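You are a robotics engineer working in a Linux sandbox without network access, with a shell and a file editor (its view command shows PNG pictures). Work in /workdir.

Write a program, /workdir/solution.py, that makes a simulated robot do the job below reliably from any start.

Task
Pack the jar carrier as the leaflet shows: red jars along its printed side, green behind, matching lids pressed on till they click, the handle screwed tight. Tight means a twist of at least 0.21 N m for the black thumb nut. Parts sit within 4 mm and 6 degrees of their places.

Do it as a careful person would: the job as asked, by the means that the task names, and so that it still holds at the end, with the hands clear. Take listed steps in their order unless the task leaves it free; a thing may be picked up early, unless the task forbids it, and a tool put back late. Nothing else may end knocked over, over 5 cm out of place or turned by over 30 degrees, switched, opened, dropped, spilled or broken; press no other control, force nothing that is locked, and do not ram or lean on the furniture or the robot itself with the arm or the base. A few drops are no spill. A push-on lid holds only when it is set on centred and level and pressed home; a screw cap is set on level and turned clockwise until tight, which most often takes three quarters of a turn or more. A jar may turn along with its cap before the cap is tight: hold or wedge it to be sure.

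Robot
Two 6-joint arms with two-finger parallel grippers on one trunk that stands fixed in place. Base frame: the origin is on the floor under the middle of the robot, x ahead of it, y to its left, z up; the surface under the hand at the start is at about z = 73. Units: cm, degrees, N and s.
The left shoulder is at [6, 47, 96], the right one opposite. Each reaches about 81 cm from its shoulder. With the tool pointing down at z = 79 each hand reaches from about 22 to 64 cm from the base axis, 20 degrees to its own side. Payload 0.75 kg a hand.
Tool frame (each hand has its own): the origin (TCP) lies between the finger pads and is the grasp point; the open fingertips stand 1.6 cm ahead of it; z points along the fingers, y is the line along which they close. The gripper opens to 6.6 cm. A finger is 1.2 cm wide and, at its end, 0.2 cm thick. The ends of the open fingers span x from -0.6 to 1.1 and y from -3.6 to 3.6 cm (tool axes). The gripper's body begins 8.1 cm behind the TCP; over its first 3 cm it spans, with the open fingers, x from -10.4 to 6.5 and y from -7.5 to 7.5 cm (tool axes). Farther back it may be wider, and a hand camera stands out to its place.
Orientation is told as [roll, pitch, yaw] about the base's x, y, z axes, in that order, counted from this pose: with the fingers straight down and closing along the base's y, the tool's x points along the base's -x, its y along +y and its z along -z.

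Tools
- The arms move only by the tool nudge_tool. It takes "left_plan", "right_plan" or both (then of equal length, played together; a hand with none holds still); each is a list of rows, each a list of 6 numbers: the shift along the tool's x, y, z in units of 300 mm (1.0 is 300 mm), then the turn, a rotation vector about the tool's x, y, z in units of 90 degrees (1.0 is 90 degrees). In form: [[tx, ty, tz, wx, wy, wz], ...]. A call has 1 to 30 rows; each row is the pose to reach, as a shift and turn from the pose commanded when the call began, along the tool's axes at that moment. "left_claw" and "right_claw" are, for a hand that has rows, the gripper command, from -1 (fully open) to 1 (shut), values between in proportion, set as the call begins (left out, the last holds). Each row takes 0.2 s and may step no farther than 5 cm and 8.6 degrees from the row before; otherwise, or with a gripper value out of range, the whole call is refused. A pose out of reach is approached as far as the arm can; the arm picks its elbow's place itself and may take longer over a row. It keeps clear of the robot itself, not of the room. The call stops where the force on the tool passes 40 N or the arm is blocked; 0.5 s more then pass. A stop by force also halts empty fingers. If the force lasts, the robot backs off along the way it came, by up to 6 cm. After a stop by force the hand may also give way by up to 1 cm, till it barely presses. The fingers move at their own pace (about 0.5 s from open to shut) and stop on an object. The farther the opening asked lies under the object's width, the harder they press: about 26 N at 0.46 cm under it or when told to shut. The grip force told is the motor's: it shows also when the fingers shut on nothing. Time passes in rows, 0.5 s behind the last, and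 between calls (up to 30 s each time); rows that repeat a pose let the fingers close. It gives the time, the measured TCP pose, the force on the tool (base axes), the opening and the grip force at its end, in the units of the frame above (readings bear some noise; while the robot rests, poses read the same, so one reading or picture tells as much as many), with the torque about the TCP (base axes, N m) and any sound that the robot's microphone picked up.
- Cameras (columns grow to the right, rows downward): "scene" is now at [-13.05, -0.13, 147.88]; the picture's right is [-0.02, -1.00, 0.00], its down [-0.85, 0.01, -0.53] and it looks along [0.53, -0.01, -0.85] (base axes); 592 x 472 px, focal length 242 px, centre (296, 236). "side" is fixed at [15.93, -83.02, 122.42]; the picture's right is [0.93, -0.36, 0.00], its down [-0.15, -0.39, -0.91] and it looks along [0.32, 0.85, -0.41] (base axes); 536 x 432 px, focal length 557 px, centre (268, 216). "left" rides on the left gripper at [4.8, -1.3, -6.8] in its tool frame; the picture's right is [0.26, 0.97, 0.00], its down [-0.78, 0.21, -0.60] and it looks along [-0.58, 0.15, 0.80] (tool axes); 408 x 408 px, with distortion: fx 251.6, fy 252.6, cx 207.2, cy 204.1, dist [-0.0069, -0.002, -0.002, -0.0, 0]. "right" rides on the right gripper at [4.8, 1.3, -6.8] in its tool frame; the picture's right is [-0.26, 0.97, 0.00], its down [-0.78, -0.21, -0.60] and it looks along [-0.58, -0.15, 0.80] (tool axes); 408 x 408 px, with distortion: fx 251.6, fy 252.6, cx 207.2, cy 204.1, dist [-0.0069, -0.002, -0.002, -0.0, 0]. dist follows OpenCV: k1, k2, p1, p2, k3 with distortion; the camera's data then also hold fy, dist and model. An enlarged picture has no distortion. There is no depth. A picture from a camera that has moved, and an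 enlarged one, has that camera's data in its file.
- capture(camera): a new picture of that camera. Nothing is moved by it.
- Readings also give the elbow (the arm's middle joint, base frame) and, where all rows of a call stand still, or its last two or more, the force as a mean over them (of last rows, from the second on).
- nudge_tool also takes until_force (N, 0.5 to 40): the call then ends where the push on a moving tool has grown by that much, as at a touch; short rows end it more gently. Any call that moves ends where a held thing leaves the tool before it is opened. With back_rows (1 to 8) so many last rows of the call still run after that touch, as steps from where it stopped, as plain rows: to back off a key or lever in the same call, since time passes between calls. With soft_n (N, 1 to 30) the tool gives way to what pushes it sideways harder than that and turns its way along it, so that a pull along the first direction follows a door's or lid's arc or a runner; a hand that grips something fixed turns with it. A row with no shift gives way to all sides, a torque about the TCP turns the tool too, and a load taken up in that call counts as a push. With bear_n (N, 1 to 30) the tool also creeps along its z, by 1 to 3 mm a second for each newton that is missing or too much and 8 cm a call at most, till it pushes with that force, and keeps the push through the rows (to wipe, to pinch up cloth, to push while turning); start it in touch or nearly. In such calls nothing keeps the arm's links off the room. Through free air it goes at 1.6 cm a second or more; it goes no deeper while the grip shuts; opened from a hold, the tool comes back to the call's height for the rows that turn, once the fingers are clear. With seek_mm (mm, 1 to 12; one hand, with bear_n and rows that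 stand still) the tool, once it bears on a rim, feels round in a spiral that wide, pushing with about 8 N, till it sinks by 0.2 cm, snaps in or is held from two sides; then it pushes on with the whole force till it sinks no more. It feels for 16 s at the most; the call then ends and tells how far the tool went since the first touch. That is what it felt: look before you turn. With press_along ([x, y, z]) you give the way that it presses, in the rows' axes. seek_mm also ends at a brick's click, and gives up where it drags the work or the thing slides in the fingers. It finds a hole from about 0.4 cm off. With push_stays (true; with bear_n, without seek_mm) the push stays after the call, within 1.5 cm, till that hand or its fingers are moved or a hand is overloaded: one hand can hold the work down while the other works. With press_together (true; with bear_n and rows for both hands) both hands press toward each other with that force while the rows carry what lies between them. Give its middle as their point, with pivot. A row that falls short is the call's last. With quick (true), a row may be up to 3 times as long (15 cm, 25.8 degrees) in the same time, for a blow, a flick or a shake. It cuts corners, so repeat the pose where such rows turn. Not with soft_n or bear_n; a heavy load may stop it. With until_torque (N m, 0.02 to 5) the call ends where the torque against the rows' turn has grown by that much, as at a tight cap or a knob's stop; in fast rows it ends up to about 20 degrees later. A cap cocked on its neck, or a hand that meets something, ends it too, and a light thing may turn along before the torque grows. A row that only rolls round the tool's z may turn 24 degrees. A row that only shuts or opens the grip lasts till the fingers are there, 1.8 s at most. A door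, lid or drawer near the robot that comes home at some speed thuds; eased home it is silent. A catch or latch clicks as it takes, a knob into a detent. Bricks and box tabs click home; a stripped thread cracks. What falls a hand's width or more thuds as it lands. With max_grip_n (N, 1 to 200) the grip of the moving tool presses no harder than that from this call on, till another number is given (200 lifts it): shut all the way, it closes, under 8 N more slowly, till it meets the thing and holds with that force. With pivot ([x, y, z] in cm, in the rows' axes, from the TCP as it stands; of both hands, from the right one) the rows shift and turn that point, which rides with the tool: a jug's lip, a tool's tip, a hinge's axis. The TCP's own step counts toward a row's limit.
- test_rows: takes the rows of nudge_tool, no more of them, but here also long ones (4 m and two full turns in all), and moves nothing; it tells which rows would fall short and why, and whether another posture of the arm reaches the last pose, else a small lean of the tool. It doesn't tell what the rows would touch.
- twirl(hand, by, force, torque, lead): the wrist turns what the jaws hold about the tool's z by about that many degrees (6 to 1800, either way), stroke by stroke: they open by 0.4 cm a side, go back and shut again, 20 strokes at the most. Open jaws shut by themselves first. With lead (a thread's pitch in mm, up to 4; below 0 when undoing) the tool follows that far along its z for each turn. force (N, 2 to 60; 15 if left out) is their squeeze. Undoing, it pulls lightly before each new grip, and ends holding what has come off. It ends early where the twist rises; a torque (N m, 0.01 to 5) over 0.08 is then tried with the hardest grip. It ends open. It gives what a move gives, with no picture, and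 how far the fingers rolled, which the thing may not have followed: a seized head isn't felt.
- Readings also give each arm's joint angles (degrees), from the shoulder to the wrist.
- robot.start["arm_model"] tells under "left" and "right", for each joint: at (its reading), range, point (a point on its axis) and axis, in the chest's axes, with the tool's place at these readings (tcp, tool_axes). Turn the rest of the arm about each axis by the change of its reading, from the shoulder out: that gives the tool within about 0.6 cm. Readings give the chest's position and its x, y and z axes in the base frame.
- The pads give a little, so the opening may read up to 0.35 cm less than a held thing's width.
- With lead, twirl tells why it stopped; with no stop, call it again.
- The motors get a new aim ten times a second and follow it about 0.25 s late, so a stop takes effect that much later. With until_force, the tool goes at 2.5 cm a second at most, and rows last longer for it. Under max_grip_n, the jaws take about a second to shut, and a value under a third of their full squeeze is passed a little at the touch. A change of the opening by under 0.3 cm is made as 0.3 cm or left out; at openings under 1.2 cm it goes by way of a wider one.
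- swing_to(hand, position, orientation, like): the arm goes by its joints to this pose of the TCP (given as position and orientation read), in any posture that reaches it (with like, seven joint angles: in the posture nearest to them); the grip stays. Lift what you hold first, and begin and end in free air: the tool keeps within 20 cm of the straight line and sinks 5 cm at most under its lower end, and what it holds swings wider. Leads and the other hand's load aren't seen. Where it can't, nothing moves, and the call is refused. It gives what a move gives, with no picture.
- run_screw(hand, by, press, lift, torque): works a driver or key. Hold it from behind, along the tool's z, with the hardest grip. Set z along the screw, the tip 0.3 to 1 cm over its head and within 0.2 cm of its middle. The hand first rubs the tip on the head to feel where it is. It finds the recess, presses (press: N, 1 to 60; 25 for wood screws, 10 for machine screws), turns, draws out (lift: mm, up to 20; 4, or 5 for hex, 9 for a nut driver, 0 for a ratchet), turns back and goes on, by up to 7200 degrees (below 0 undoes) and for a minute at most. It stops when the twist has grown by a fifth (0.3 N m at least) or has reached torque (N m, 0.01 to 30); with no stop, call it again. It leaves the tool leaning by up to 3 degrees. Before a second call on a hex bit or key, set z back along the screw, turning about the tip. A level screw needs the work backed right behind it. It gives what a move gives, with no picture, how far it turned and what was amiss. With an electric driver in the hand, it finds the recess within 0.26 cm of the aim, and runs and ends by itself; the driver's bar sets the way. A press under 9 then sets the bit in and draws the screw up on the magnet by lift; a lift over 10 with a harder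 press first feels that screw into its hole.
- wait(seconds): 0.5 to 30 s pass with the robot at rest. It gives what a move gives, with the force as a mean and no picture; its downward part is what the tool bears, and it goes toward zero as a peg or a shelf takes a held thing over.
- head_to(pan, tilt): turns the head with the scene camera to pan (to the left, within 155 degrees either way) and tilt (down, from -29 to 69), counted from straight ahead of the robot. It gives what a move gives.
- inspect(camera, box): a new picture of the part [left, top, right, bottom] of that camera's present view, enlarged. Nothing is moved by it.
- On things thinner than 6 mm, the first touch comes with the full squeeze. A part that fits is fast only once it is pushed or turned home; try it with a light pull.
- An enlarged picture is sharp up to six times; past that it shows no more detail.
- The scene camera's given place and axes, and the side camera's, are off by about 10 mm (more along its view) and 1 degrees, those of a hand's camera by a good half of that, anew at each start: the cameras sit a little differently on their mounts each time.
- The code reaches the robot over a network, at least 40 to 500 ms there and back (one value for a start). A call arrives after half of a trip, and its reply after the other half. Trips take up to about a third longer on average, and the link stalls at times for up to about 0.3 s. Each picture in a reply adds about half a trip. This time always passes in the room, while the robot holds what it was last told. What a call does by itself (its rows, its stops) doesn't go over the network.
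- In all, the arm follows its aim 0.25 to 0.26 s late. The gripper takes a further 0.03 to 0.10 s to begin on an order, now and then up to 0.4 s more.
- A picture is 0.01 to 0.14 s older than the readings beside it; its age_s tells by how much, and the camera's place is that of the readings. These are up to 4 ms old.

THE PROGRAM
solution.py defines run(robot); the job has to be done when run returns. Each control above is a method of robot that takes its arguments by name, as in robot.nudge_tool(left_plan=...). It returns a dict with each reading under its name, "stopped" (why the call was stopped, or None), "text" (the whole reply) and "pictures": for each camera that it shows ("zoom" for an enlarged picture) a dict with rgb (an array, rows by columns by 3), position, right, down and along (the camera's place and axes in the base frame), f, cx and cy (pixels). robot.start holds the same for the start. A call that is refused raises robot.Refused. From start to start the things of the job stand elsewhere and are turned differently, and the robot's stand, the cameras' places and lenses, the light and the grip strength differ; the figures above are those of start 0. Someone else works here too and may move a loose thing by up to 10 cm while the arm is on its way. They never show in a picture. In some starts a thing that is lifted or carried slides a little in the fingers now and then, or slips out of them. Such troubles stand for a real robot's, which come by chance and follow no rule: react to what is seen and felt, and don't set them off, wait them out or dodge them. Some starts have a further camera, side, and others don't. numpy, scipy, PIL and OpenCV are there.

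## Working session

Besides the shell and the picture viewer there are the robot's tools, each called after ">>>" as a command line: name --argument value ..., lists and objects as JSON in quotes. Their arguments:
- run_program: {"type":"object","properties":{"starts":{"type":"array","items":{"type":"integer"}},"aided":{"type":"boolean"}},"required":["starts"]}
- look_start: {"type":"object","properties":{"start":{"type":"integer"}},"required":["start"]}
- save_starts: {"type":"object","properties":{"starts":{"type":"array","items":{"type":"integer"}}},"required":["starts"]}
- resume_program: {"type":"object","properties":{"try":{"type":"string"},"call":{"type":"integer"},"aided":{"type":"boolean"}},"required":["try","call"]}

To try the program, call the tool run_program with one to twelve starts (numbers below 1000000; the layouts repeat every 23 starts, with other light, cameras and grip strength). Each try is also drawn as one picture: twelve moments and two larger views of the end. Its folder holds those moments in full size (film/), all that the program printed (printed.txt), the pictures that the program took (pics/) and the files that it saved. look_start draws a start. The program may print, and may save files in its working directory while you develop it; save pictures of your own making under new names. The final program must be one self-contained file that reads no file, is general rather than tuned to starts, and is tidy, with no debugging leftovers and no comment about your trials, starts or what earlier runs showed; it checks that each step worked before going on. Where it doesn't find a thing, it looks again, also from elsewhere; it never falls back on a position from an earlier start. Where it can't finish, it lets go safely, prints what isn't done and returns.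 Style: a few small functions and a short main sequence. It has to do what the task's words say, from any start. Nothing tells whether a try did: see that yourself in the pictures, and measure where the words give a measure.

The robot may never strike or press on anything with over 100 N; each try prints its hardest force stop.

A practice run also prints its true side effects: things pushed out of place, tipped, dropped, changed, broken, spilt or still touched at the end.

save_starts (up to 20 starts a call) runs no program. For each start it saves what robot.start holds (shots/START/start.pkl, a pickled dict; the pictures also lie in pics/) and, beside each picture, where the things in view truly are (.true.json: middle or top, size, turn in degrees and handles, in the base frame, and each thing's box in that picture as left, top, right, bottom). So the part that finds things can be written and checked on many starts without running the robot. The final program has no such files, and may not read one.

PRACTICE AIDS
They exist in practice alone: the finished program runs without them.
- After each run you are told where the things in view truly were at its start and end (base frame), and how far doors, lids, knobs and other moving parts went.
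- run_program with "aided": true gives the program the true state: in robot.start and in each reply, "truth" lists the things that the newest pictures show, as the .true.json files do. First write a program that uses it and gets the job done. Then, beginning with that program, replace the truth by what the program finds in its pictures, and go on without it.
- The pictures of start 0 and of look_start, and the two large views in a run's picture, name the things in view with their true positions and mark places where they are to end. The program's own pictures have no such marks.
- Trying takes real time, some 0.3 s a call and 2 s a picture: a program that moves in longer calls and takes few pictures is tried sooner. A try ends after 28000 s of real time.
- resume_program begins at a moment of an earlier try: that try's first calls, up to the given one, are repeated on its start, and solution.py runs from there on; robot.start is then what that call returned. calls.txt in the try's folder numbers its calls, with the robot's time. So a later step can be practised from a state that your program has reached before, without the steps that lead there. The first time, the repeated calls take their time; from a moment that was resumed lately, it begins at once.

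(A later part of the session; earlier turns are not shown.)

```bash
cd /workdir && cat src/d_world.py
```

```text
# ---------------------------------------------------------------- the things on the table

COUNTS = {"carrier": 1, "long divider": 1, "short divider": 2, "jar": 6, "lid": 6, "handle": 1, "nut": 2}
LEAST_MERIT = {"carrier": 0.45, "pot": 0.3, "jar": 0.45, "lid": 0.75, "handle": 0.7, "rack": 0.45, "nut": 0.72}
LEAFLET, LEAFLET_LEAN = (21.5, 31.5), 15
SLACK = spread(0.08, 0.18)
SCENE_DOUBT = spread((1.2, 1.2, 1.8), 1.0)
GROUND = np.array([[(x, y, TABLE) for y in range(-56, 57)] for x in range(24, 86)], float)
BARE_GUESS = np.array([(x, y, TABLE) for x in range(36, 68) for y in range(-34, 35)], float)


def lasting(before, after):
    """The share of an arm's slack that stays as it is when the tool goes from one pose to another."""
    moved = untwist(inv(before) @ after)
    return np.exp(-norm(moved[:3]) / 25 - norm(moved[3:]) / 1.5)


class Hand:
    """What is believed about one arm: its joints, its tool and its camera."""

    def __init__(self, belief, name, start):
        self.name, self.joints, parent = name, [], None
        for degrees in (1.0, 0.6, 0.6, 2.3, 1.6, 2.8):
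            parent = Node(belief, parent, np.eye(4), np.zeros((6, 6)))
            about = [degrees if axis == JOINT_AXES[len(self.joints)] else 0.05 for axis in "xyz"]
            parent.fade(0.0, spread(0.04, about))
            self.joints.append(parent)
        self.tool = Node(belief, parent, shift(WRIST) @ turn("y", 90), SLACK)
        self.read = tool_at(start[name + "_position"], start[name + "_orientation"])
        mount = inv(self.read) @ camera_pose(start["pictures"][name])
        self.camera = Node(belief, self.tool, mount, spread((0.45, 0.45, 0.7), 0.5))
        self.take(start)

    def take(self, reply):
        self.width = reply[self.name + "_gripper_width"]
        self.follow(tool_at(reply[self.name + "_position"], reply[self.name + "_orientation"]))

    def follow(self, read):
        """Moves the believed arm to where the motors read the tool."""
        keep = lasting(self.read, read)
        self.tool.fade(keep, (1 - keep ** 2) * SLACK)
        self.read, self.angles = read, joints_for(self.name, read)
        for node, axis, angle, link in zip(self.joints, JOINT_AXES, self.angles, (0,) + LINKS):
            node.base = (frame(shoulder(self.name)) if node.parent is None else shift(link)) @ turn(axis, angle)

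    def view(self, picture):
        self.follow(camera_pose(picture) @ inv(self.camera.base))
        return View(picture, self.camera)

    def angles_for(self, pose):
        """What the joints will read when the tool truly has this pose."""
        mean, angles = self.tool.belief.mean, joints_for(self.name, pose)
        errors = [twist(mean[node.slot]) for node in self.joints]
        tool = self.tool.base @ twist(lasting(self.tool.pose, pose) * mean[self.tool.slot])
        for _ in range(3):
            true = frame(shoulder(self.name))
            for error, axis, angle, link in zip(errors, JOINT_AXES, angles, (0,) + LINKS):
                true = true @ shift(link) @ turn(axis, angle) @ error
            angles = joints_for(self.name, pose @ inv(true @ tool) @ joint_frames(self.name, angles)[-1])
        return angles

    def hulls(self, camera):
        """The parts of this arm that may stand in a camera's way."""
        hulls = [apply(self.tool.pose, corners) for corners in gripper_hulls(self.name, self.width)]
        return hulls[:4] if camera is self.camera else hulls + [apply(j.pose, LINK_HULL) for j in self.joints[1:3]]

    def calibrate_mount(self, views):
        """Finds where the camera sits on the gripper from the outline of the open fingers. Tells how well that fits."""
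        edges = []
        for corners in (finger_corners(self.width, side) for side in (-1, 1)):
            edges += [line(corners[i], corners[i] + 0.7 * (corners[i + 4] - corners[i]), 0.15) for i in (1, 3)]
            edges.append(line(corners[0], corners[3], 0.06)[2:-2])
        edges, belief, fits = np.vstack(edges), self.camera.belief, []
        prior, shifts = belief.mean.copy(), twists(steps(1.6, 0.08), steps(1.6, 0.08), steps(2.4, 0.24), 0, 0, 0)
        shifts = shifts[np.argsort(-sum(view.edge_scores(inv(self.camera.local @ shifts), edges, 70) for view in views))]
        for _ in range(20):
            belief.mean = prior.copy()
            belief.mean[self.camera.slot] += untwist(shifts[0])
            shown = views[0].at(views[0].free, views[0].project(apply(self.tool.pose, edges[:, :3])))
            sights = [Sight(view, self.tool, edges[shown]) for view in views]
            cov = fit_sights(belief, sights, prior, (6, 4, 3, 2, 2, 1.5))
            fits.append((np.mean([sight.support for sight in sights]), belief.mean, cov))
            shifts = shifts[norm((shifts - shifts[0])[:, :3, 3] * (1, 1, 0.6), axis=1) > 0.25]
        support, belief.mean, belief.cov = max(fits, key=lambda fit: fit[0])
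        return support


class World:
    """Finds the things in pictures and keeps track of them."""

    def __init__(self, start):
        self.belief, self.things, self.leaflet = Belief(), [], standing(85, 0)
        self.scene = Node(self.belief, None, camera_pose(start["pictures"]["scene"]), SCENE_DOUBT)
        self.hands = {name: Hand(self.belief, name, start) for name in SIDE}

    def known(self, kind=None):
        return [thing for thing in self.things if not thing.missing and kind in (None, thing.kind)]

    @property
    def carrier(self):
        if not self.known("carrier"):
            raise Trouble("the carrier is not to be seen")
        return self.known("carrier")[0]

    def mask_robot(self, view):
        for hand in self.hands.values():
            view.free &= ~view.cover(hand.hulls(view.camera), 0.15 if view.camera is hand.camera else 0.5)

    def explained(self, view, but=None, margin=0.2):
        """A mask of the pixels that known things account for."""
        return view.cover([apply(pose, solid.corners) for shape, pose in self.bodies(but) for solid in shape.solids],
                          margin)

    def paints(self, view):
        if view.paints is None:
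            bare = view.project(BARE_GUESS)
            clear = view.at(view.free & ~self.explained(view), bare)
            view.learn_paints(bare[clear] if clear.sum() > 10 else np.argwhere(view.free)[::50, ::-1])
        return view.paints

    def paint(self, view, name, points):
        return view.at(self.paints(view)[name], view.project(points))

    def visible(self, view, points, others):
        """Which of these points the camera sees past the (shape, pose) pairs."""
        camera = view.camera.pose
        seen = apply(inv(camera), points)
        shown = view.at(view.free, view.pixels(seen)) & (seen[:, 2] > 2) & (points[:, 2] > TABLE - 0.1)
        for shape, pose in others:
            local, eye = apply(inv(pose), points[shown]), apply(inv(pose), camera[:3, 3])
            rays = (local - eye) / norm(local - eye, axis=1, keepdims=True)
            if shown.any() and norm(np.cross(rays, eye), axis=1).min() < norm(shape.corners, axis=1).max():
                shown[shown] = ~np.any([solid.hides(eye, local) for solid in shape.solids], 0)
        return shown

    def bodies(self, but=None):
        return [(thing.shape, thing.pose) for thing in self.known() if thing is not but]

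    def sight(self, view, node, shape, pose, others):
        """The edges that the view should show of a shape at this pose, or None if they are too few."""
        edges = shape.outline(apply(inv(pose), view.camera.pose[:3, 3]))
        shown = self.visible(view, apply(pose, edges[:, :3]), others + [(shape, pose)])
        return Sight(view, node, edges[shown], shown.mean()) if shown.sum() >= 14 else None

    def sights(self, view):
        bodies = dict(zip(self.known(), self.bodies()))
        sights = (self.sight(view, thing, *body, [b for t, b in bodies.items() if t is not thing])
                  for thing, body in bodies.items())
        return [sight for sight in sights if sight]

    def aim(self, view):
        """Searches a hand camera's pose, where that is too uncertain for edges to be matched at once."""
        sights = [s for s in self.sights(view) if not s.node.holder] if view.camera is not self.scene else []
        if not sights:
            return False
        anchor = (self.known("carrier") or [sights[0].node])[0]
        camera, moves = view.camera.pose, view.camera.relative_jacobian(anchor)
        edges = np.vstack([np.c_[apply(s.node.pose, s.edges[:, :3]), s.edges[:, 3:] @ s.node.pose[:3, :3].T]
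                           for s in sights])
        points, doubt = thinned(edges[:, :3], 50), moves @ self.belief.cov @ moves.T + spread(0.01, 0.01)
        flow = [view.pixels(apply(inv(camera @ twist(1e-4 * axis)), points)) - view.project(points) for axis in np.eye(6)]
        flow = np.reshape(flow, (6, -1)) / 1e-4
        stiffness = flow @ flow.T / len(points)
        blur = np.sqrt(np.trace(stiffness @ doubt))
        if blur < 1.5:
            return False
        random, best = np.random.default_rng(0), np.zeros((1, 6))
        for pixels, count in ((np.inf, int(min(12000, 500 * blur))), (5, 3000), (3, 2000), (2, 1500), (1, 1000)):
            scatter = 1.5 * inv(inv(doubt) + 6 * stiffness / pixels ** 2)
            tries = np.resize(best, (count, 6)) + random.multivariate_normal(np.zeros(6), scatter, count)
            tries = np.vstack([best, tries])
            best = tries[np.argsort(-view.edge_scores(inv(camera @ twists_from(tries)), edges, 300))[:int(count / 60)]]
        steer(view.camera, anchor, best[0])
        return True

    def fit(self, views):
        """Fits the belief's mean to these views. Gives the sights, and the share of their edges that are met."""
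        prior = self.belief.mean.copy()
        if any([self.aim(view) for view in views]):
            fit_sights(self.belief, [s for view in views for s in self.sights(view)], prior, (5, 4))
        sights = [s for view in views for s in self.sights(view)]
        fit_sights(self.belief, sights, prior, (5, 4, 3, 2))
        return sights, sum(s.support * len(s.edges) for s in sights) / max(1, sum(len(s.edges) for s in sights))

    def update(self, views):
        """Takes in what these views show. Gives the support for each thing that they should show well."""
        belief, tries, tool = self.belief, [], views[0].camera.parent
        prior, cov = belief.mean.copy(), belief.cov.copy()
        for extra in (0, 1, 9) if tool else (0,):
            belief.mean, belief.cov = prior.copy(), cov.copy()
            if extra:
                tool.fade(1.0, extra * spread(0.3, 0.7))
            sights, met = self.fit(views)
            tries.append((met - 0.03 * extra ** 0.5, sights, belief.mean, belief.cov))
            if met > 0.72:
                break
        met, sights, belief.mean, belief.cov = max(tries, key=lambda attempt: attempt[0])
        good = [s for s in sights if s.support > 0.5 and met > 0.45]
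        belief.cov = fit_sights(belief, good, prior, (2, 2))
        support = {}
        for sight in sights:
            if sight in good:
                self.note_colour(sight.view, sight.node)
            if sight.share > 0.2:
                support[sight.node] = max(support.get(sight.node, 0), sight.support)
        return support

    def note_colour(self, view, thing):
        if thing.kind in ("jar", "lid"):
            points = apply(thing.pose, LABEL if thing.kind == "jar" else thing.shape.spots)
            points = points[self.visible(view, points, self.bodies())]
            thing.redness += np.sum(self.paint(view, "red", points) - self.paint(view, "green", points))

    def overlaps(self, shape, poses, but):
        """Which of these poses put the shape where a known thing is."""
        spots = apply(poses, shape.spots)[..., :2]
        taken = np.zeros(len(poses), bool)
        for other, pose in self.bodies(but):
            if other is not SHAPES["rack"] or shape.round:
                planes = ConvexHull(apply(pose, other.corners)[:, :2]).equations
                taken |= ((spots @ planes[:, :2].T + planes[:, 2]).max(-1) < 0.1).any(1)
        return taken

    def best_fits(self, view, shape, poses, edges, doubt, apart, tries, thing=None):
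        """The best fits, as (support, pose), of a shape among these poses, tried so many cm apart."""
        poses = poses[np.argsort(-view.edge_scores(inv(view.camera.pose) @ poses, edges))[:3000]]
        fits, others = [], self.bodies(thing)
        while len(poses) and tries:
            sight = self.sight(view, None, shape, poses[0], others)
            if sight and sight.share > 0.12:
                pose = sight.refine(poses[0], doubt)
                fits.append((sight.support, pose))
            ends = apply(poses, shape.corners[[0, -1]])
            poses, tries = poses[norm(ends - ends[0], axis=2).max(1) > apart], tries - 1
        return sorted(fits, key=lambda fit: -fit[0])

    def refind(self, views, thing):
        """Searches near the believed pose of a thing that fits poorly. Tells whether it found a better one."""
        sights = [self.sight(view, thing, thing.shape, thing.pose, self.bodies(thing)) for view in views]
        sight = max(filter(None, sights), key=lambda s: len(s.edges) * s.view.f ** 0.5, default=None)
        if sight is None or any(lid.body is thing for lid in self.known("lid") if lid is not thing):
            return False
        sight.measure(thing.pose, 2)
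        if thing.holder:
            pitches = steps(8 if thing.kind == "nut" else 36, 2)
            poses = thing.holder.tool.pose @ twists(steps(1.5, 0.15), 0, steps(2.0, 0.15), 0, pitches, 0) @ thing.local
        else:
            reach, skew = (0.75 * thing.shape.round, 12 * (thing.kind == "short divider")) if thing.packed else (1.8, 6)
            shifts = steps(reach, 0.15)
            poses = thing.pose @ twists(shifts, shifts, 0, 0, 0, 0 if thing.shape.round else steps(skew, 1))
        fits = self.best_fits(sight.view, thing.shape, poses, sight.edges, thing.play(), 0.45, 6, thing)
        if not fits or fits[0][0] < max(sight.support + 0.08, 0.7 if thing.holder else 0.6):
            return False
        body = thing.body
        body.put(fits[0][1] @ inv(thing.pose) @ body.pose, thing.play() * (1 if thing.parent else 25), body.parent)
        return True

    def track(self, views, things):
        """Updates the belief, and searches again for those of the things that fit poorly."""
        support = self.update(views)
        moved = [thing for thing in things if support.get(thing, 1) < 0.75 and self.refind(views, thing)]
        return self.update(views) if moved else support

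    def likely_poses(self, view, shape):
        """Poses all over the table where the shape's paint shows and no known thing stands."""
        step, paints = 0.35 if shape.round else 0.9, self.paints(view)
        scale = view.f / norm(view.camera.pose[:3, 3] - (50, 0, TABLE))
        grid = twists(np.arange(28, 80, step), np.arange(-58, 48, step), TABLE, 0, 0, 0)
        grid = grid[self.before_leaflet(grid[:, :3, 3]) > 0]
        pixels = view.project(grid[:, :3, 3])
        grid = grid[view.at(view.free, pixels) & (view.at(cv2.blur(paints["table"], (int(9 * scale),) * 2), pixels) > 0.1)]
        if shape.round:
            poses = grid[self.paint(view, shape.paint, apply(grid, shape.spots)).mean(1) > 0.6]
            if shape is SHAPES["jar"]:
                label = view.project(apply(poses, LABEL[LABEL[:, 0] < -1]))
                poses = poses[view.at(np.maximum(paints["bright"], self.explained(view)), label).mean(1) > 0.15]
            return poses[~self.overlaps(shape, poses, None)]
        rims, to_camera = shape.rims(), inv(view.camera.pose)
        grid = grid[~self.overlaps(SHAPES["nut"], grid, None)]
        poses = np.vstack([grid @ turn("z", yaw) for yaw in np.arange(-90, 90, 5)])
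        poses = poses[np.argsort(-view.warm_rims(to_camera @ poses, thinned(rims, 40), 0.7 * scale))[:2000]]
        poses = poses[~self.overlaps(shape, poses, None)][:300]
        poses = (poses[:, None] @ twists((-0.3, 0, 0.3), (-0.3, 0, 0.3), 0, 0, 0, (-1.7, 0, 1.7))).reshape(-1, 4, 4)
        return poses[np.argsort(-view.warm_rims(to_camera @ poses, thinned(rims, 100), 0.3 * scale))[:1500]]

    def stands_out(self, view, shape, pose):
        """From 0 to 1: whether the shape there covers pixels of its own and has bare table around it."""
        hulls, unexplained = [apply(pose, solid.corners) for solid in shape.solids], ~self.explained(view)
        body = view.cover(hulls, 0) & view.free
        halo = view.cover(hulls, 1.0) & ~view.cover(hulls, 0.3) & view.free & unexplained
        if not body.any() or not halo.any():
            return 0.0
        merit = ramp(unexplained[body].mean(), 0.15, 0.4) * ramp(self.paints(view)["table"][halo].mean(), 0, 0.4)
        if shape.round:
            return merit
        return merit * ramp(view.warm_rims(inv(view.camera.pose) @ pose[None], shape.rims(), 2.5)[0], 0.2, 0.7)

    def labelled(self, view, pose):
        """From 0 to 1: whether a jar at this pose would show a label's colours."""
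        points = apply(pose, LABEL)
        points = points[self.visible(view, points, self.bodies() + [(SHAPES["jar"], pose)])]
        return ramp(self.paint(view, "bright", points).mean(), 0, 0.4) if len(points) > 2 else 0.7

    def merit(self, view, shape, support, pose):
        merit = support * self.stands_out(view, shape, pose)
        return merit * (0.5 + 0.5 * self.labelled(view, pose)) if shape is SHAPES["jar"] else merit

    def discover(self, views, kind, count, least):
        """Looks all over the table for things of a kind, and admits the likeliest till there are `count`."""
        first = not any(thing.kind == kind for thing in self.things)
        racked = [(t.kind, t.local) for t in self.things if getattr(t.parent, "kind", "") == "rack" and not t.lost]
        shape, found = filled_rack(RACKED if first else racked) if kind == "rack" else SHAPES[kind], []
        doubt, apart = (on_table(0.5, 0), 2) if shape.round else (on_table(0.5, 3), 1)
        while len(self.known(kind)) < count:
            found = [fit for fit in found if not self.overlaps(shape, fit[-1][None], None)[0]]
            if max((self.merit(*fit) for fit in found), default=0) < min(least + 0.2, 0.9):
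                found = [(view, shape, *fit) for view in views for fit in self.best_fits(
                    view, shape, self.likely_poses(view, shape), shape.edges, doubt, apart, 2 * count + 8)]
            merit, pose = max(((self.merit(*fit), fit[-1]) for fit in found), key=lambda m: m[0], default=(0, None))
            if merit < least:
                break
            thing = self.admit(kind, pose, on_table(20, 0 if shape.round else 30))
            for divider, place in RACKED if kind == "rack" and first else ():
                self.admit(divider, pose @ place, spread((0.05, 0.3, 0.01), (1, 0.05, 0.5)), thing)

    def level_camera(self, halves):
        """Fits the scene camera's height and slant to the clearest round things."""
        for kind in ("jar", "lid"):
            self.discover(halves, kind, 4, 0.3)
        for _ in range(2):
            self.update(halves)
            self.scene.put(self.scene.pose, SCENE_DOUBT)
            for thing in self.known():
                thing.put(thing.pose, on_table(20, 0))
        for thing in self.known():
            thing.lost = True
        for view in halves:
            view.paints = None

    def survey(self, halves, whole, strict=1.0):
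        """Finds whatever is missing in enlarged pictures of the table."""
        for kind, least in LEAST_MERIT.items():
            self.discover(halves if SHAPES[kind].round else [whole], kind, COUNTS.get(kind, 1), least * strict)
        self.track(halves, self.known())

    def review(self, views):
        """Gives up the loose things that these views no longer show where they were."""
        for thing in self.known():
            thing.loosen()
        for thing, support in self.track(views, self.known()).items():
            if support < 0.6 and not thing.packed and thing.parent is None and thing.kind != "pot":
                thing.lost = True

    def retrieve(self, views, thing, places):
        """Looks for a lost thing about each (parent, pose), and takes the first where it shows."""
        for parent, pose in places:
            thing.lost, thing.holder = False, None
            thing.put(pose, thing.play(), parent)
            if self.track(views, [thing]).get(thing, 0) > 0.7:
                return
        thing.lost = True

    def lacking(self):
        return [kind for kind, count in COUNTS.items() if len(self.known(kind)) < count]

    def map_ground(self, view):
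        """Notes how deep each cm of the table's plane lies in bare table (above 0) or in something foreign."""
        bare = np.maximum(self.paints(view)["table"], self.explained(view, margin=0.5))
        bare = view.at(np.where(view.free, bare, 0.5).astype(np.float32), view.project(GROUND))
        inside = (cv2.blur(bare, (2, 2)) > 0.7).astype(np.uint8)
        self.ground = cv2.distanceTransform(inside, cv2.DIST_L2, 5) - cv2.distanceTransform(1 - inside, cv2.DIST_L2, 5)

    def find_front(self, view):
        """Finds the table's front edge, as the clearest line across the picture in front of all things."""
        nearest = min((apply(pose, shape.corners)[:, 0].min() for shape, pose in self.bodies()), default=40)
        xs, ys, lines = np.arange(25, max(nearest, 28), 0.25), np.arange(-30, 25, 0.5), []
        for slope in steps(0.12, 0.01):
            points = np.stack(np.broadcast_arrays(xs[:, None] + slope * ys, ys, TABLE), -1)
            shades = np.median(view.at(view.image, view.project(points)), 1)
            lines += [(norm(change), x, slope) for change, x in zip(shades[3:] - shades[:-3], xs)]
        _, x, slope = max(lines)
        self.front = min(x + 1.8, nearest), slope

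    def inboard(self, points):
        """How far the points lie behind the table's front edge."""
        return points[..., 0] - self.front[0] - self.front[1] * points[..., 1]

    def find_leaflet(self, view):
        """Finds the leaflet, which leans on the wall, as a board of dense print with a plain surround."""
        slopes = np.hypot(*np.gradient(view.image.mean(2)))
        busy = ramp(cv2.blur(slopes, (5, 5)), 0.01, 0.05)
        board = np.array([(0, y, z) for y in range(-24, 25) for z in range(15, 35)], float)
        inside = np.minimum(LEAFLET[0] - np.abs(board[:, 1]), LEAFLET[1] - board[:, 2])
        printed, around = board[(inside > 1) & (inside < 4)], board[inside < 0]
        poses = twists(np.arange(60, 80, 0.5), np.arange(-25, 26), TABLE, 0, 0, steps(6, 3)) @ turn("y", LEAFLET_LEAN)
        scores = [[view.at(busy, view.project(apply(chunk, points))).mean(1) for points in (printed, around)]
                  for chunk in np.array_split(poses, 30)]
        self.leaflet = poses[np.subtract(*np.hstack(scores)).argmax()]

    def before_leaflet(self, points):
        """How far the points are clear of the leaflet and the room behind it, at the least."""
        local = apply(inv(self.leaflet), points)
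        return np.max([-local[..., 0], np.abs(local[..., 1]) - LEAFLET[0], local[..., 2] - LEAFLET[1]], 0)

    def ground_at(self, points):
        index = np.rint(points[..., :2] - GROUND[0, 0, :2]).astype(int).clip(0, np.subtract(GROUND.shape[:2], 1))
        return self.ground[index[..., 0], index[..., 1]]

    def admit(self, kind, pose, doubt, parent=None):
        lost = [thing for thing in self.things if thing.lost and thing.kind == kind]
        thing = lost[0] if lost else Thing(self.belief, kind)
        self.things += [] if lost else [thing]
        thing.put(pose, doubt, parent)
        thing.lost, thing.packed, thing.holder, thing.redness = False, False, None, 0.0
        return thing
```

```bash
cd /workdir && cat src/e_planning.py
```

```text
# ---------------------------------------------------------------- planning

REACH, NEAR, NEVER = 59.6, 2.0, 1e3
LOW_ELBOW = UPPER_ARM * turn("z", 10.3)[:2, 0]
WIDTHS = {"jar": 5.0, "lid": 5.2, "nut": 2.94, "handle": 2.2, "long divider": 0.5, "short divider": 0.5}
LIFTS = {"carrier": 3.0, "long divider": 12.0, "short divider": 5.5, "jar": 6.0, "lid": 3.0, "handle": 4.5, "nut": 3.0}
LEAN_GAINS = {"long divider": 4.7, "short divider": 6.0, "jar": 9.0, "lid": 8.0, "handle": 6.0, "nut": 0.0}
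CRAMPED_GAINS = {"jar": -0.5, "lid": 4.0}
LEANS = (0, 8, 15, 21, 27, 33, 38, 43, 48)
Grasp = namedtuple("Grasp", "tool width cost")
Plan = namedtuple("Plan", "cost hand grasp source goal")
NO_PLAN = Plan(NEVER, None, None, None, None)


def best(plans):
    return min(plans, key=lambda plan: plan.cost, default=NO_PLAN)


class Step(namedtuple("Step", "kind colour place hand")):
    """A thing's place in the carrier, and the hand that usually brings it."""

    def __str__(self):
        return f"{self.colour} {self.kind}".strip()


STEPS = ([Step("long divider", "", shift(0, 0, FLOOR), "right")]
         + [Step("short divider", "", standing(0, y, 90, FLOOR), "right") for y in (CELL_X, -CELL_X)]
         + [Step(kind, colour, shift(x, y, z), hand)
            for kind, z, hand in (("jar", FLOOR, "left"), ("lid", FLOOR + LID_SEAT, "right"))
            for colour, x in (("green", CELL_X), ("red", -CELL_X)) for y in (-CELL_Y, 0, CELL_Y)]
         + [Step("handle", "", shift(0, 0, POST_TOP), "left")]
         + [Step("nut", "", shift(0, STUD_Y * side, HANDLE_TOP), hand) for hand, side in SIDE.items()])
SHORTS = (1, 2)
STAGES = (range(0, 3), range(3, 9), range(9, 15), range(15, 16), range(16, 18))


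def pinch(x, y, low, heading, lean):
    """The tool's pose with its fingertips about (x, y), reaching down to `low`, and leaning toward the heading."""
    height = low + 0.6 * np.cos(np.radians(lean)) + 0.48 * abs(np.sin(np.radians(lean)))
    return standing(x, y, heading, height) @ turn("y", -lean) @ DOWN @ shift(-PAD_X, 0, 0.6 - TIP)


@functools.cache
def grasps(kind, style=""):
    """The ways to hold a thing, in its own frame. The style may ask for an "upright" tool, or one to "drag" with."""
    if style == "drag":
        spots = [(-1.0, y, SHAPES[kind].height, 0, 6.6, 0) for y in (-4.2, 4.2)]
    elif kind == "carrier":
        spots = [(-6.75, y, 2.7, heading, 0.8, 0.1 * abs(y)) for y in (-7, -5, -2, 0, 2, 5, 7) for heading in (-90, 90)]
        spots += [(x, y, 2.7, 0, 1.8, 1.5) for x in (-5.2, -4) for y in (-STUD_Y, STUD_Y)]
        spots += [(0, y, 8.0, heading, 2.2, 2.5) for y in (-STUD_Y, STUD_Y) for heading in (-90, 90)]
    elif SHAPES[kind].round:
        lows = {"jar": (4.0, 4.4), "lid": (0.25,), "nut": (0.55,)}[kind]
        spots = [(-PAD_X * (kind == "nut"), 0, low, 0, WIDTHS[kind], 2.0 * (low - lows[0])) for low in lows]
    else:
        offsets = {"handle": range(-4, 3), "long divider": range(-3, 4), "short divider": (-4.5, -3.7, -3, -2, -1.2)}
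        spots = [(0, y, 0.25 if kind == "handle" else 1.8, 90, WIDTHS[kind], 0.08 * y * y) for y in offsets[kind]]
    return [Grasp(pinch(x, y, low, heading, lean), width, cost + lean / 25 + (lean / 35) ** 4)
            for x, y, low, heading, width, cost in spots for lean in ((0,) if style == "upright" else LEANS)]


def stances(kind, pose):
    """The poses in which a thing looks just the same."""
    step = 360 if kind == "carrier" else 15 if SHAPES[kind].round else 180
    return np.array([pose @ turn("z", angle) for angle in range(0, 360, step)])


@functools.cache
def gripper_points(hand, width):
    """Points on the gripper, and the room that each of them needs."""
    hulls = gripper_hulls(hand, width)
    fingers = np.vstack([np.vstack([corners, skin(corners, 0.45)]) for corners in hulls[:2]])
    body = np.vstack([np.vstack([corners, skin(corners, 1.1)]) for corners in hulls[2:]])
    return np.vstack([fingers, body]), np.r_[np.full(len(fingers), 0.08), np.full(len(body), 0.4)]


def gaps_to(bodies, points, needs=0.0):
    """For each body and each row of points, the least gap between them, up to NEAR."""
    gaps, needs = np.full((len(bodies), len(points)), NEAR), np.broadcast_to(needs, points.shape[:2])
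    rows, columns = np.nonzero(points[..., 2] < TABLE + STUD_TOP + 2 * NEAR)
    points, needs = points[rows, columns], needs[rows, columns]
    for gap, (shape, pose) in zip(gaps, bodies):
        corners = apply(pose, shape.corners)
        near = np.flatnonzero(points[:, 2] < corners[:, 2].max() + NEAR + 0.4)
        near = near[(np.abs(points[near, :2] - pose[:2, 3]) < shape.radius + NEAR + 0.4).all(1)]
        local = apply(inv(pose), points[near])
        np.minimum.at(gap, rows[near], np.min([solid.gaps(local) for solid in shape.solids], 0) - needs[near])
    return gaps


@functools.cache
def gripper_solids(hand, width):
    return [Solid(corners) for corners in gripper_hulls(hand, width)]


def gripper_gaps(bodies, hand, width, tools):
    """For each body and each tool pose, the room to spare between the two. The studs are too thin to be
    met by the gripper's points, so they are tested against its solids."""
    points, needs = gripper_points(hand, round(width, 1))
    gaps = gaps_to(bodies, apply(tools, points), needs)
    for gap, (shape, pose) in zip(gaps, bodies):
        if shape is SHAPES["carrier"]:
            studs = apply(inv(tools) @ pose, STUD_AXES)
            for solid in gripper_solids(hand, round(width, 1)):
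                np.minimum(gap, solid.distances(studs).min(1) - STUD_RADIUS - 0.3, out=gap)
    return gaps


@contextlib.contextmanager
def supposing(thing, pose, gone=()):
    """For a while, the thing is believed to have this pose and the others to be gone."""
    base = thing.base
    thing.base = thing.local @ inv(thing.pose) @ pose @ inv(thing.local) @ base
    for other in gone:
        other.lost = True
    try:
        yield
    finally:
        thing.base = base
        for other in gone:
            other.lost = False


def heading_of(hand, tool):
    """The direction of the arm, and how far the gripper is turned from it."""
    wrist = wrist_reach(hand, tool)
    arm = np.degrees(np.arctan2(wrist[..., 1], wrist[..., 0]))
    return arm, (np.degrees(np.arctan2(-tool[..., 0, 1], tool[..., 1, 1])) - arm + 180) % 360 - 180


def overreach(hand, tool):
    """How far the wrist lies beyond its reach, measured level. The elbow can't sink as low as the shoulder."""
    wrist = wrist_reach(hand, tool)
    stretched = np.sqrt((REACH ** 2 - wrist[..., 2] ** 2).clip(0))
    bent = LOW_ELBOW[0] + np.sqrt((FOREARM ** 2 - (wrist[..., 2] - LOW_ELBOW[1]).clip(None, 0) ** 2).clip(0))
    return norm(wrist[..., :2], axis=-1) - np.minimum(stretched, bent)


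def within_reach(hand, tool):
    """The same pose, drawn level toward the shoulder if it is out of reach."""
    outward = wrist_reach(hand, tool)[:2]
    return shift(*(-max(0.0, overreach(hand, tool)) * outward / norm(outward))) @ tool


def eased(hand, tool):
    """The same pose, stood up about the TCP as far as it takes to keep the wrist from locking."""
    x, y, _ = wrist_reach(hand, tool)
    tips = twists_from(np.radians(np.arange(0, 40, 2))[:, None] * (0, 0, 0, -y, x, 0) / np.hypot(x, y))
    tools = frame(tool[:3, 3]) @ tips @ frame(rotation=tool[:3, :3])
    return tools[wrist_ease(hand, tools).clip(None, -2).argmax()]


def raised(pose, z):
    return shift(0, 0, z - pose[2, 3]) @ pose


def sweep(hand, start, end, step):
    """Poses after `start` up to `end`, about `step` cm apart, with the wrist on a straight line."""
    headings = [sum(heading_of(hand, pose)) for pose in (start, end)]
    first, last = (turn("z", -heading) @ frame(rotation=pose[:3, :3]) for heading, pose in zip(headings, (start, end)))
    bend = untwist(inv(first) @ last)
    count = int(max(norm(end[:3, 3] - start[:3, 3]) / step, abs(headings[1] - headings[0]) / (2.2 * step),
                    np.degrees(norm(bend)) / (2 * step))) + 1
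    poses = []
    for share in np.arange(1, count + 1) / count:
        wrist = shoulder(hand) + (1 - share) * wrist_reach(hand, start) + share * wrist_reach(hand, end)
        heading = (1 - share) * headings[0] + share * headings[1]
        poses.append(frame(wrist) @ turn("z", heading) @ first @ twist(share * bend) @ shift(0, 0, WRIST))
    return poses


class Planner:
    """Chooses grasps, paths and places from what the world is believed to be."""

    def __init__(self, world):
        self.world = world

    def costs(self, hand, tools, widths, bodies, lift, slack):
        """How awkward each tool pose is, if it is to be left straight upward by `lift`."""
        beyond = np.maximum(overreach(hand, tools), overreach(hand, shift(0, 0, lift) @ tools))
        twisted, ease = np.abs(heading_of(hand, tools)[1]), wrist_ease(hand, tools)
        costs = ramp(beyond, -3.1, 0) ** 2 + (twisted / 110) ** 2 + 2 * ramp(-ease, -10, 0)
        costs[(beyond > slack) | (twisted > 140) | (ease < -15 * slack)] = NEVER
        for width in set(widths[costs < NEVER]):
            rows = np.flatnonzero((costs < NEVER) & (widths == width))
            points, needs = gripper_points(hand, round(width, 1))
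            points = apply(tools[rows], points)
            height = points[..., 2] - TABLE
            gaps = np.vstack([gripper_gaps(bodies, hand, width, tools[rows]),
                              (height[:, needs > 0.1].min(1) - 0.5).clip(None, NEAR)])
            foreign = (1.5 - self.world.ground_at(points)).clip(0, 4) * ramp(-height, -22, -6) * (self.world.inboard(points) > 2)
            costs[rows] += np.where(gaps < -slack, NEVER, 0.8 / (gaps.clip(0) + 0.15) - 0.8 / (NEAR + 0.15)).sum(0)
            costs[rows] += foreign.max(1) + 3 * (2.5 - self.world.before_leaflet(points).min(1)).clip(0, 4)
        return costs

    def stance_costs(self, hand, thing, pose, options, room, slack=0.0):
        """For each grasp, the cost of the best stance of the thing at this pose, and that stance."""
        poses = stances(thing.kind, pose)
        tools = np.vstack([poses @ grasp.tool for grasp in options])
        widths = np.repeat([min(6.6, grasp.width + room) for grasp in options], len(poses))
        with supposing(thing, pose):
            bodies = self.world.bodies(thing if thing.shape.round else None)
        lift = LIFTS[thing.kind] if self.in_carrier(pose) else min(3.0, LIFTS[thing.kind])
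        costs = self.costs(hand, tools, widths, bodies, lift, slack).reshape(len(options), -1)
        return costs.min(1), poses[costs.argmin(1)]

    def as_held(self, thing, goal):
        """The cost of the best stance at the goal for a thing that a hand holds, and that stance."""
        grasp = Grasp(inv(thing.local), thing.holder.width + 0.15, 0)
        (cost,), (pose,) = self.stance_costs(thing.holder.name, thing, goal, [grasp], 0.8, slack=0.3)
        return cost, pose

    def in_carrier(self, pose):
        return (np.abs(apply(inv(self.world.carrier.pose), pose[:3, 3])[:2]) < (7.15, 11.45)).all()

    def ends(self, thing, pose, room, style=""):
        return {hand: self.stance_costs(hand, thing, pose, grasps(thing.kind, style), room) for hand in SIDE}

    def join(self, thing, sources, goals, style=""):
        """The best plan between a source and a goal, both as `ends` gives them."""
        options = grasps(thing.kind, style)
        return best(Plan(grasp.cost + sources[hand][0][k] + goals[hand][0][k], hand, grasp, sources[hand][1][k],
                         goals[hand][1][k]) for hand in sources for k, grasp in enumerate(options))

    def direct(self, thing, goal):
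        style = "upright" if thing.kind == "nut" and self.in_carrier(goal) else ""
        return self.join(thing, self.ends(thing, thing.pose, 1.4, style), self.ends(thing, goal, 0.8, style), style)

    def grip_cost(self, thing, pose):
        return min(costs.min() for costs, _ in self.ends(thing, pose, 1.4).values())

    def drag_plan(self, lid):
        """The best plan to draw a lid, by a fingertip on its top, to where it can be gripped."""
        plans, sources = [], self.ends(lid, lid.pose, 0, "drag")
        for goal in (shift(*offset) @ lid.pose for radius in (3, 5) for offset in ring(radius, 0, 12)[:, :3]):
            if gaps_to(self.world.bodies(lid), apply(goal, lid.shape.corners)[None]).min() > 0.6:
                plan = self.join(lid, sources, self.ends(lid, goal, 0, "drag"), "drag")
                plans.append(plan._replace(cost=plan.cost + 2 * self.grip_cost(lid, goal)))
        return best(plans)

    def free_spots(self, thing, first, then, reserved, count=12):
        """Roomy spots on the bare table to which one hand can bring a thing for another, the best first."""
        spots = GROUND.reshape(-1, 3)
        spots = spots[np.abs(spots[:, 1]) < 40]
        spots = spots[np.minimum(self.world.ground_at(spots), self.world.inboard(spots) + 1) > thing.shape.radius + 1.5]
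        discs = (np.vstack([ring(radius, 0.5, 12)[:, :3], (0, 0, 0.5)]) for radius in thing.shape.radius + np.array([0, 2]))
        near, far = (gaps_to(self.world.bodies(thing) + reserved, spots[:, None] + disc) for disc in discs)
        easy = {first: max(56, norm(thing.pose[:2, 3] - shoulder(first)[:2]) - 3), OTHER[first]: 56, then: 56}
        beyond = {hand: norm(spots[:, :2] - shoulder(hand)[:2], axis=1) - easy[hand] for hand in SIDE}
        costs = (NEVER * (near.min(0) < 0.8) + (2 * NEAR - near - far).sum(0) + 0.04 * norm(spots - thing.pose[:3, 3], axis=1)
                 + sum(0.05 * beyond[hand].clip(0) ** 2 if hand in (first, then) else 0.2 * (8 - beyond[hand]).clip(0) for hand in SIDE))
        chosen = []
        while len(chosen) < count and costs.min() < NEVER:
            chosen.append(spots[costs.argmin()])
            costs[norm(spots - chosen[-1], axis=1) < 3.5] = NEVER
        return [frame(spot) for spot in chosen]

    def via_table(self, thing, goal, hand, reserved=()):
        """The best plan to set a thing down where that hand can take it on, to `goal` if one is given."""
        style, plans = "upright" * (thing.kind == "nut"), []
        sources = self.ends(thing, thing.pose, 1.4)
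        goals = None if goal is None else self.ends(thing, goal, 0.8, style)
        first = min(SIDE, key=lambda name: sources[name][0].min() - 6 * (name == hand))
        for spot in self.free_spots(thing, first, hand, list(reserved)):
            there = self.ends(thing, spot, 1.4)
            plan = self.join(thing, {first: sources[first]}, there)
            onward = self.ends(thing, spot, 1.4, style) if style else there
            rest = onward[hand][0].min() if goal is None else self.join(thing, onward, goals, style).cost
            plans.append(plan._replace(cost=plan.cost + rest))
        return best(plans)

    def reaches(self, thing, hand):
        return self.ends(thing, thing.pose, 1.4)[hand][0].min() < 6

    def onward(self, things, goal, hand):
        """The best next move of one of the things toward a goal, as (plan, thing, whether it ends on the table)."""
        moves = [(self.direct(thing, goal), thing, False) for thing in things]
        if things and "divider" not in things[0].kind and min(plan.cost for plan, _, _ in moves) > 7:
            goals = self.ends(things[0], goal, 0.8, "upright" * (things[0].kind == "nut"))
            hand = min(SIDE, key=lambda name: goals[name][0].min() - 3 * (name == hand))
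            thing = min(things, key=lambda thing: norm(thing.pose[:3, 3] - shoulder(hand)))
            if goals[hand][0].min() < NEVER:
                plan = self.via_table(thing, goal, hand)
                if plan.cost > 30 and not self.reaches(thing, hand):
                    plan = self.via_table(thing, None, hand)
                moves.append((plan, thing, True))
        return min(moves, key=lambda move: move[0].cost + 2 * move[2], default=(NO_PLAN, None, False))

    def strain(self, poses, steps):
        """Roughly how hard these steps are to reach, for each pose of the carrier."""
        total = 0.0
        for step in steps:
            places, height = apply(poses, step.place[None, :3, 3])[:, 0], step.place[2, 3] + LIFTS[step.kind] + 22
            handover = 6.0 if step.kind == "jar" else 2.0
            upright, costs = np.sqrt(REACH ** 2 - (TABLE + height - shoulder("left")[2]) ** 2), []
            for hand, side in SIDE.items():
                behind_stud = step.place[0, 3] > 0 and step.place[1, 3] * side > CELL_X
                gain = (CRAMPED_GAINS if behind_stud else LEAN_GAINS)[step.kind]
                short = norm(places[:, :2] - shoulder(hand)[:2], axis=1) - upright - gain
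                costs.append(ramp(short, -3, 0) ** 2 + 8 * ramp(short, -0.8, 0.2) + short.clip(0) + handover * (hand != step.hand))
            total += np.min(costs, 0)
        return total

    def slide(self, poses):
        """The carrier's poses on its way to each of these."""
        start, shares = self.world.carrier.pose, np.linspace(0.15, 1, 8)
        return np.array([[start @ twist(share * untwist(inv(start) @ pose)) for share in shares] for pose in poses])

    def work_poses(self, steps):
        """Poses for the carrier as (cost, pose, things in the way), the best first."""
        carrier = self.world.carrier
        rim = carrier.shape.solids[0].edges[:, :3]
        rim = rim[rim[:, 2] > FLOOR - 0.01][::3]
        poses = twists(np.arange(40, 53), np.arange(-8, 22), TABLE, 0, 0, yaw_of(carrier.pose) + np.arange(-12, 13, 4))
        fixed = [(thing.shape, thing.pose) for thing in self.world.known("rack")]
        poses = poses[(self.world.inboard(apply(poses, rim)).min(1) > 0.5) & (gaps_to(fixed, apply(poses, rim)).min(0) > 0.5)]
        poses = poses[np.argsort(self.strain(poses, steps))[:1200]]
        loose = [thing for thing in self.world.known() if carrier not in thing.chain()]
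        gaps = gaps_to([(t.shape, t.pose) for t in loose], apply(self.slide(poses), rim).reshape(len(poses), -1, 3))
        gaps += (1.0 - gaps_to([(t.shape, t.pose) for t in loose], apply(carrier.pose, rim)[None])).clip(0, 0.6)
        prices = np.array([[{"nut": 1.0, "lid": 2.0, "jar": 2.5, "handle": 8.0}.get(thing.kind, NEVER)] for thing in loose])
        moves = np.array([untwist(inv(carrier.pose) @ pose) for pose in poses])
        costs = (self.strain(poses, steps) + np.where(gaps < 0.9, prices, 0.5 * (NEAR - gaps.clip(None, NEAR))).sum(0)
                 + 0.1 * norm(moves[:, :3], axis=1) + 6 * np.abs(moves[:, 5]))
        while costs.min() < NEVER:
            k = costs.argmin()
            yield costs[k], poses[k], [thing for thing, gap in zip(loose, gaps[:, k]) if gap < 0.9]
            costs[norm((moves - moves[k]) * (1, 1, 0, 0, 0, 12), axis=1) < 2.5] = NEVER

    def crossing(self, hand, start, end, step, points):
        """Poses from one to the other, bowed toward the robot as far as it takes to keep these points off the leaflet."""
        poses = np.array(sweep(hand, start, end, step))
        bow = np.sin(np.linspace(0, np.pi, len(poses) + 1)[1:]).clip(0) ** 0.7
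        gaps = self.world.before_leaflet(apply(np.r_[[start], poses], points)).min(1)
        lack = (min(3.5, gaps[0], gaps[-1]) - gaps[1:]) / np.maximum(bow, 0.3)
        return [eased(hand, shift(-np.clip(lack.max(), 0, 15) * share) @ pose) for share, pose in zip(bow, poses[:-1])] + [end]

    def route(self, hand, start, end, width, load=None, step=3.0):
        """Legs of poses from `start` up, across and down to `end`, as low as is safe."""
        bodies, points = self.world.bodies(load), gripper_points(hand, round(width, 1))[0]
        carried = apply(load.local, load.shape.skin) if load else points[:1]
        points, lowest = np.vstack([points, carried]), min(start[2, 3], end[2, 3])
        for z in np.r_[np.arange(lowest, TABLE + 26, 1.5), TABLE + 26]:
            first, last = (within_reach(hand, raised(pose, max(z, pose[2, 3]))) for pose in (start, end))
            across = np.array([first] + self.crossing(hand, first, last, 1.5, points))
            away = norm(across[:, None, :2, 3] - [start[:2, 3], end[:2, 3]], axis=2).min(1)
            across[:, 2, 3] -= (0.5 if load else 2.5) * ramp(away, 1, 7)
            swept = apply(across, points)
            room = np.vstack([gripper_gaps(bodies, hand, width, across), gaps_to(bodies, apply(across, carried)),
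                              swept[..., 2].min(1) - TABLE]).min(0)
            foreign = (self.world.ground_at(swept) < 0) & (swept[..., 2] < TABLE + 12) & (self.world.inboard(swept) > 2)
            if (room >= 0.9 + 0.9 * ramp(away, 0, 6)).all() and not foreign[away > 6].any():
                break
        legs = (sweep(hand, start, first, step), self.crossing(hand, first, last, step, points), sweep(hand, last, end, step))
        return [leg for leg, origin in zip(legs, (start, first, last)) if norm(leg[-1] - origin) > 0.05]
```

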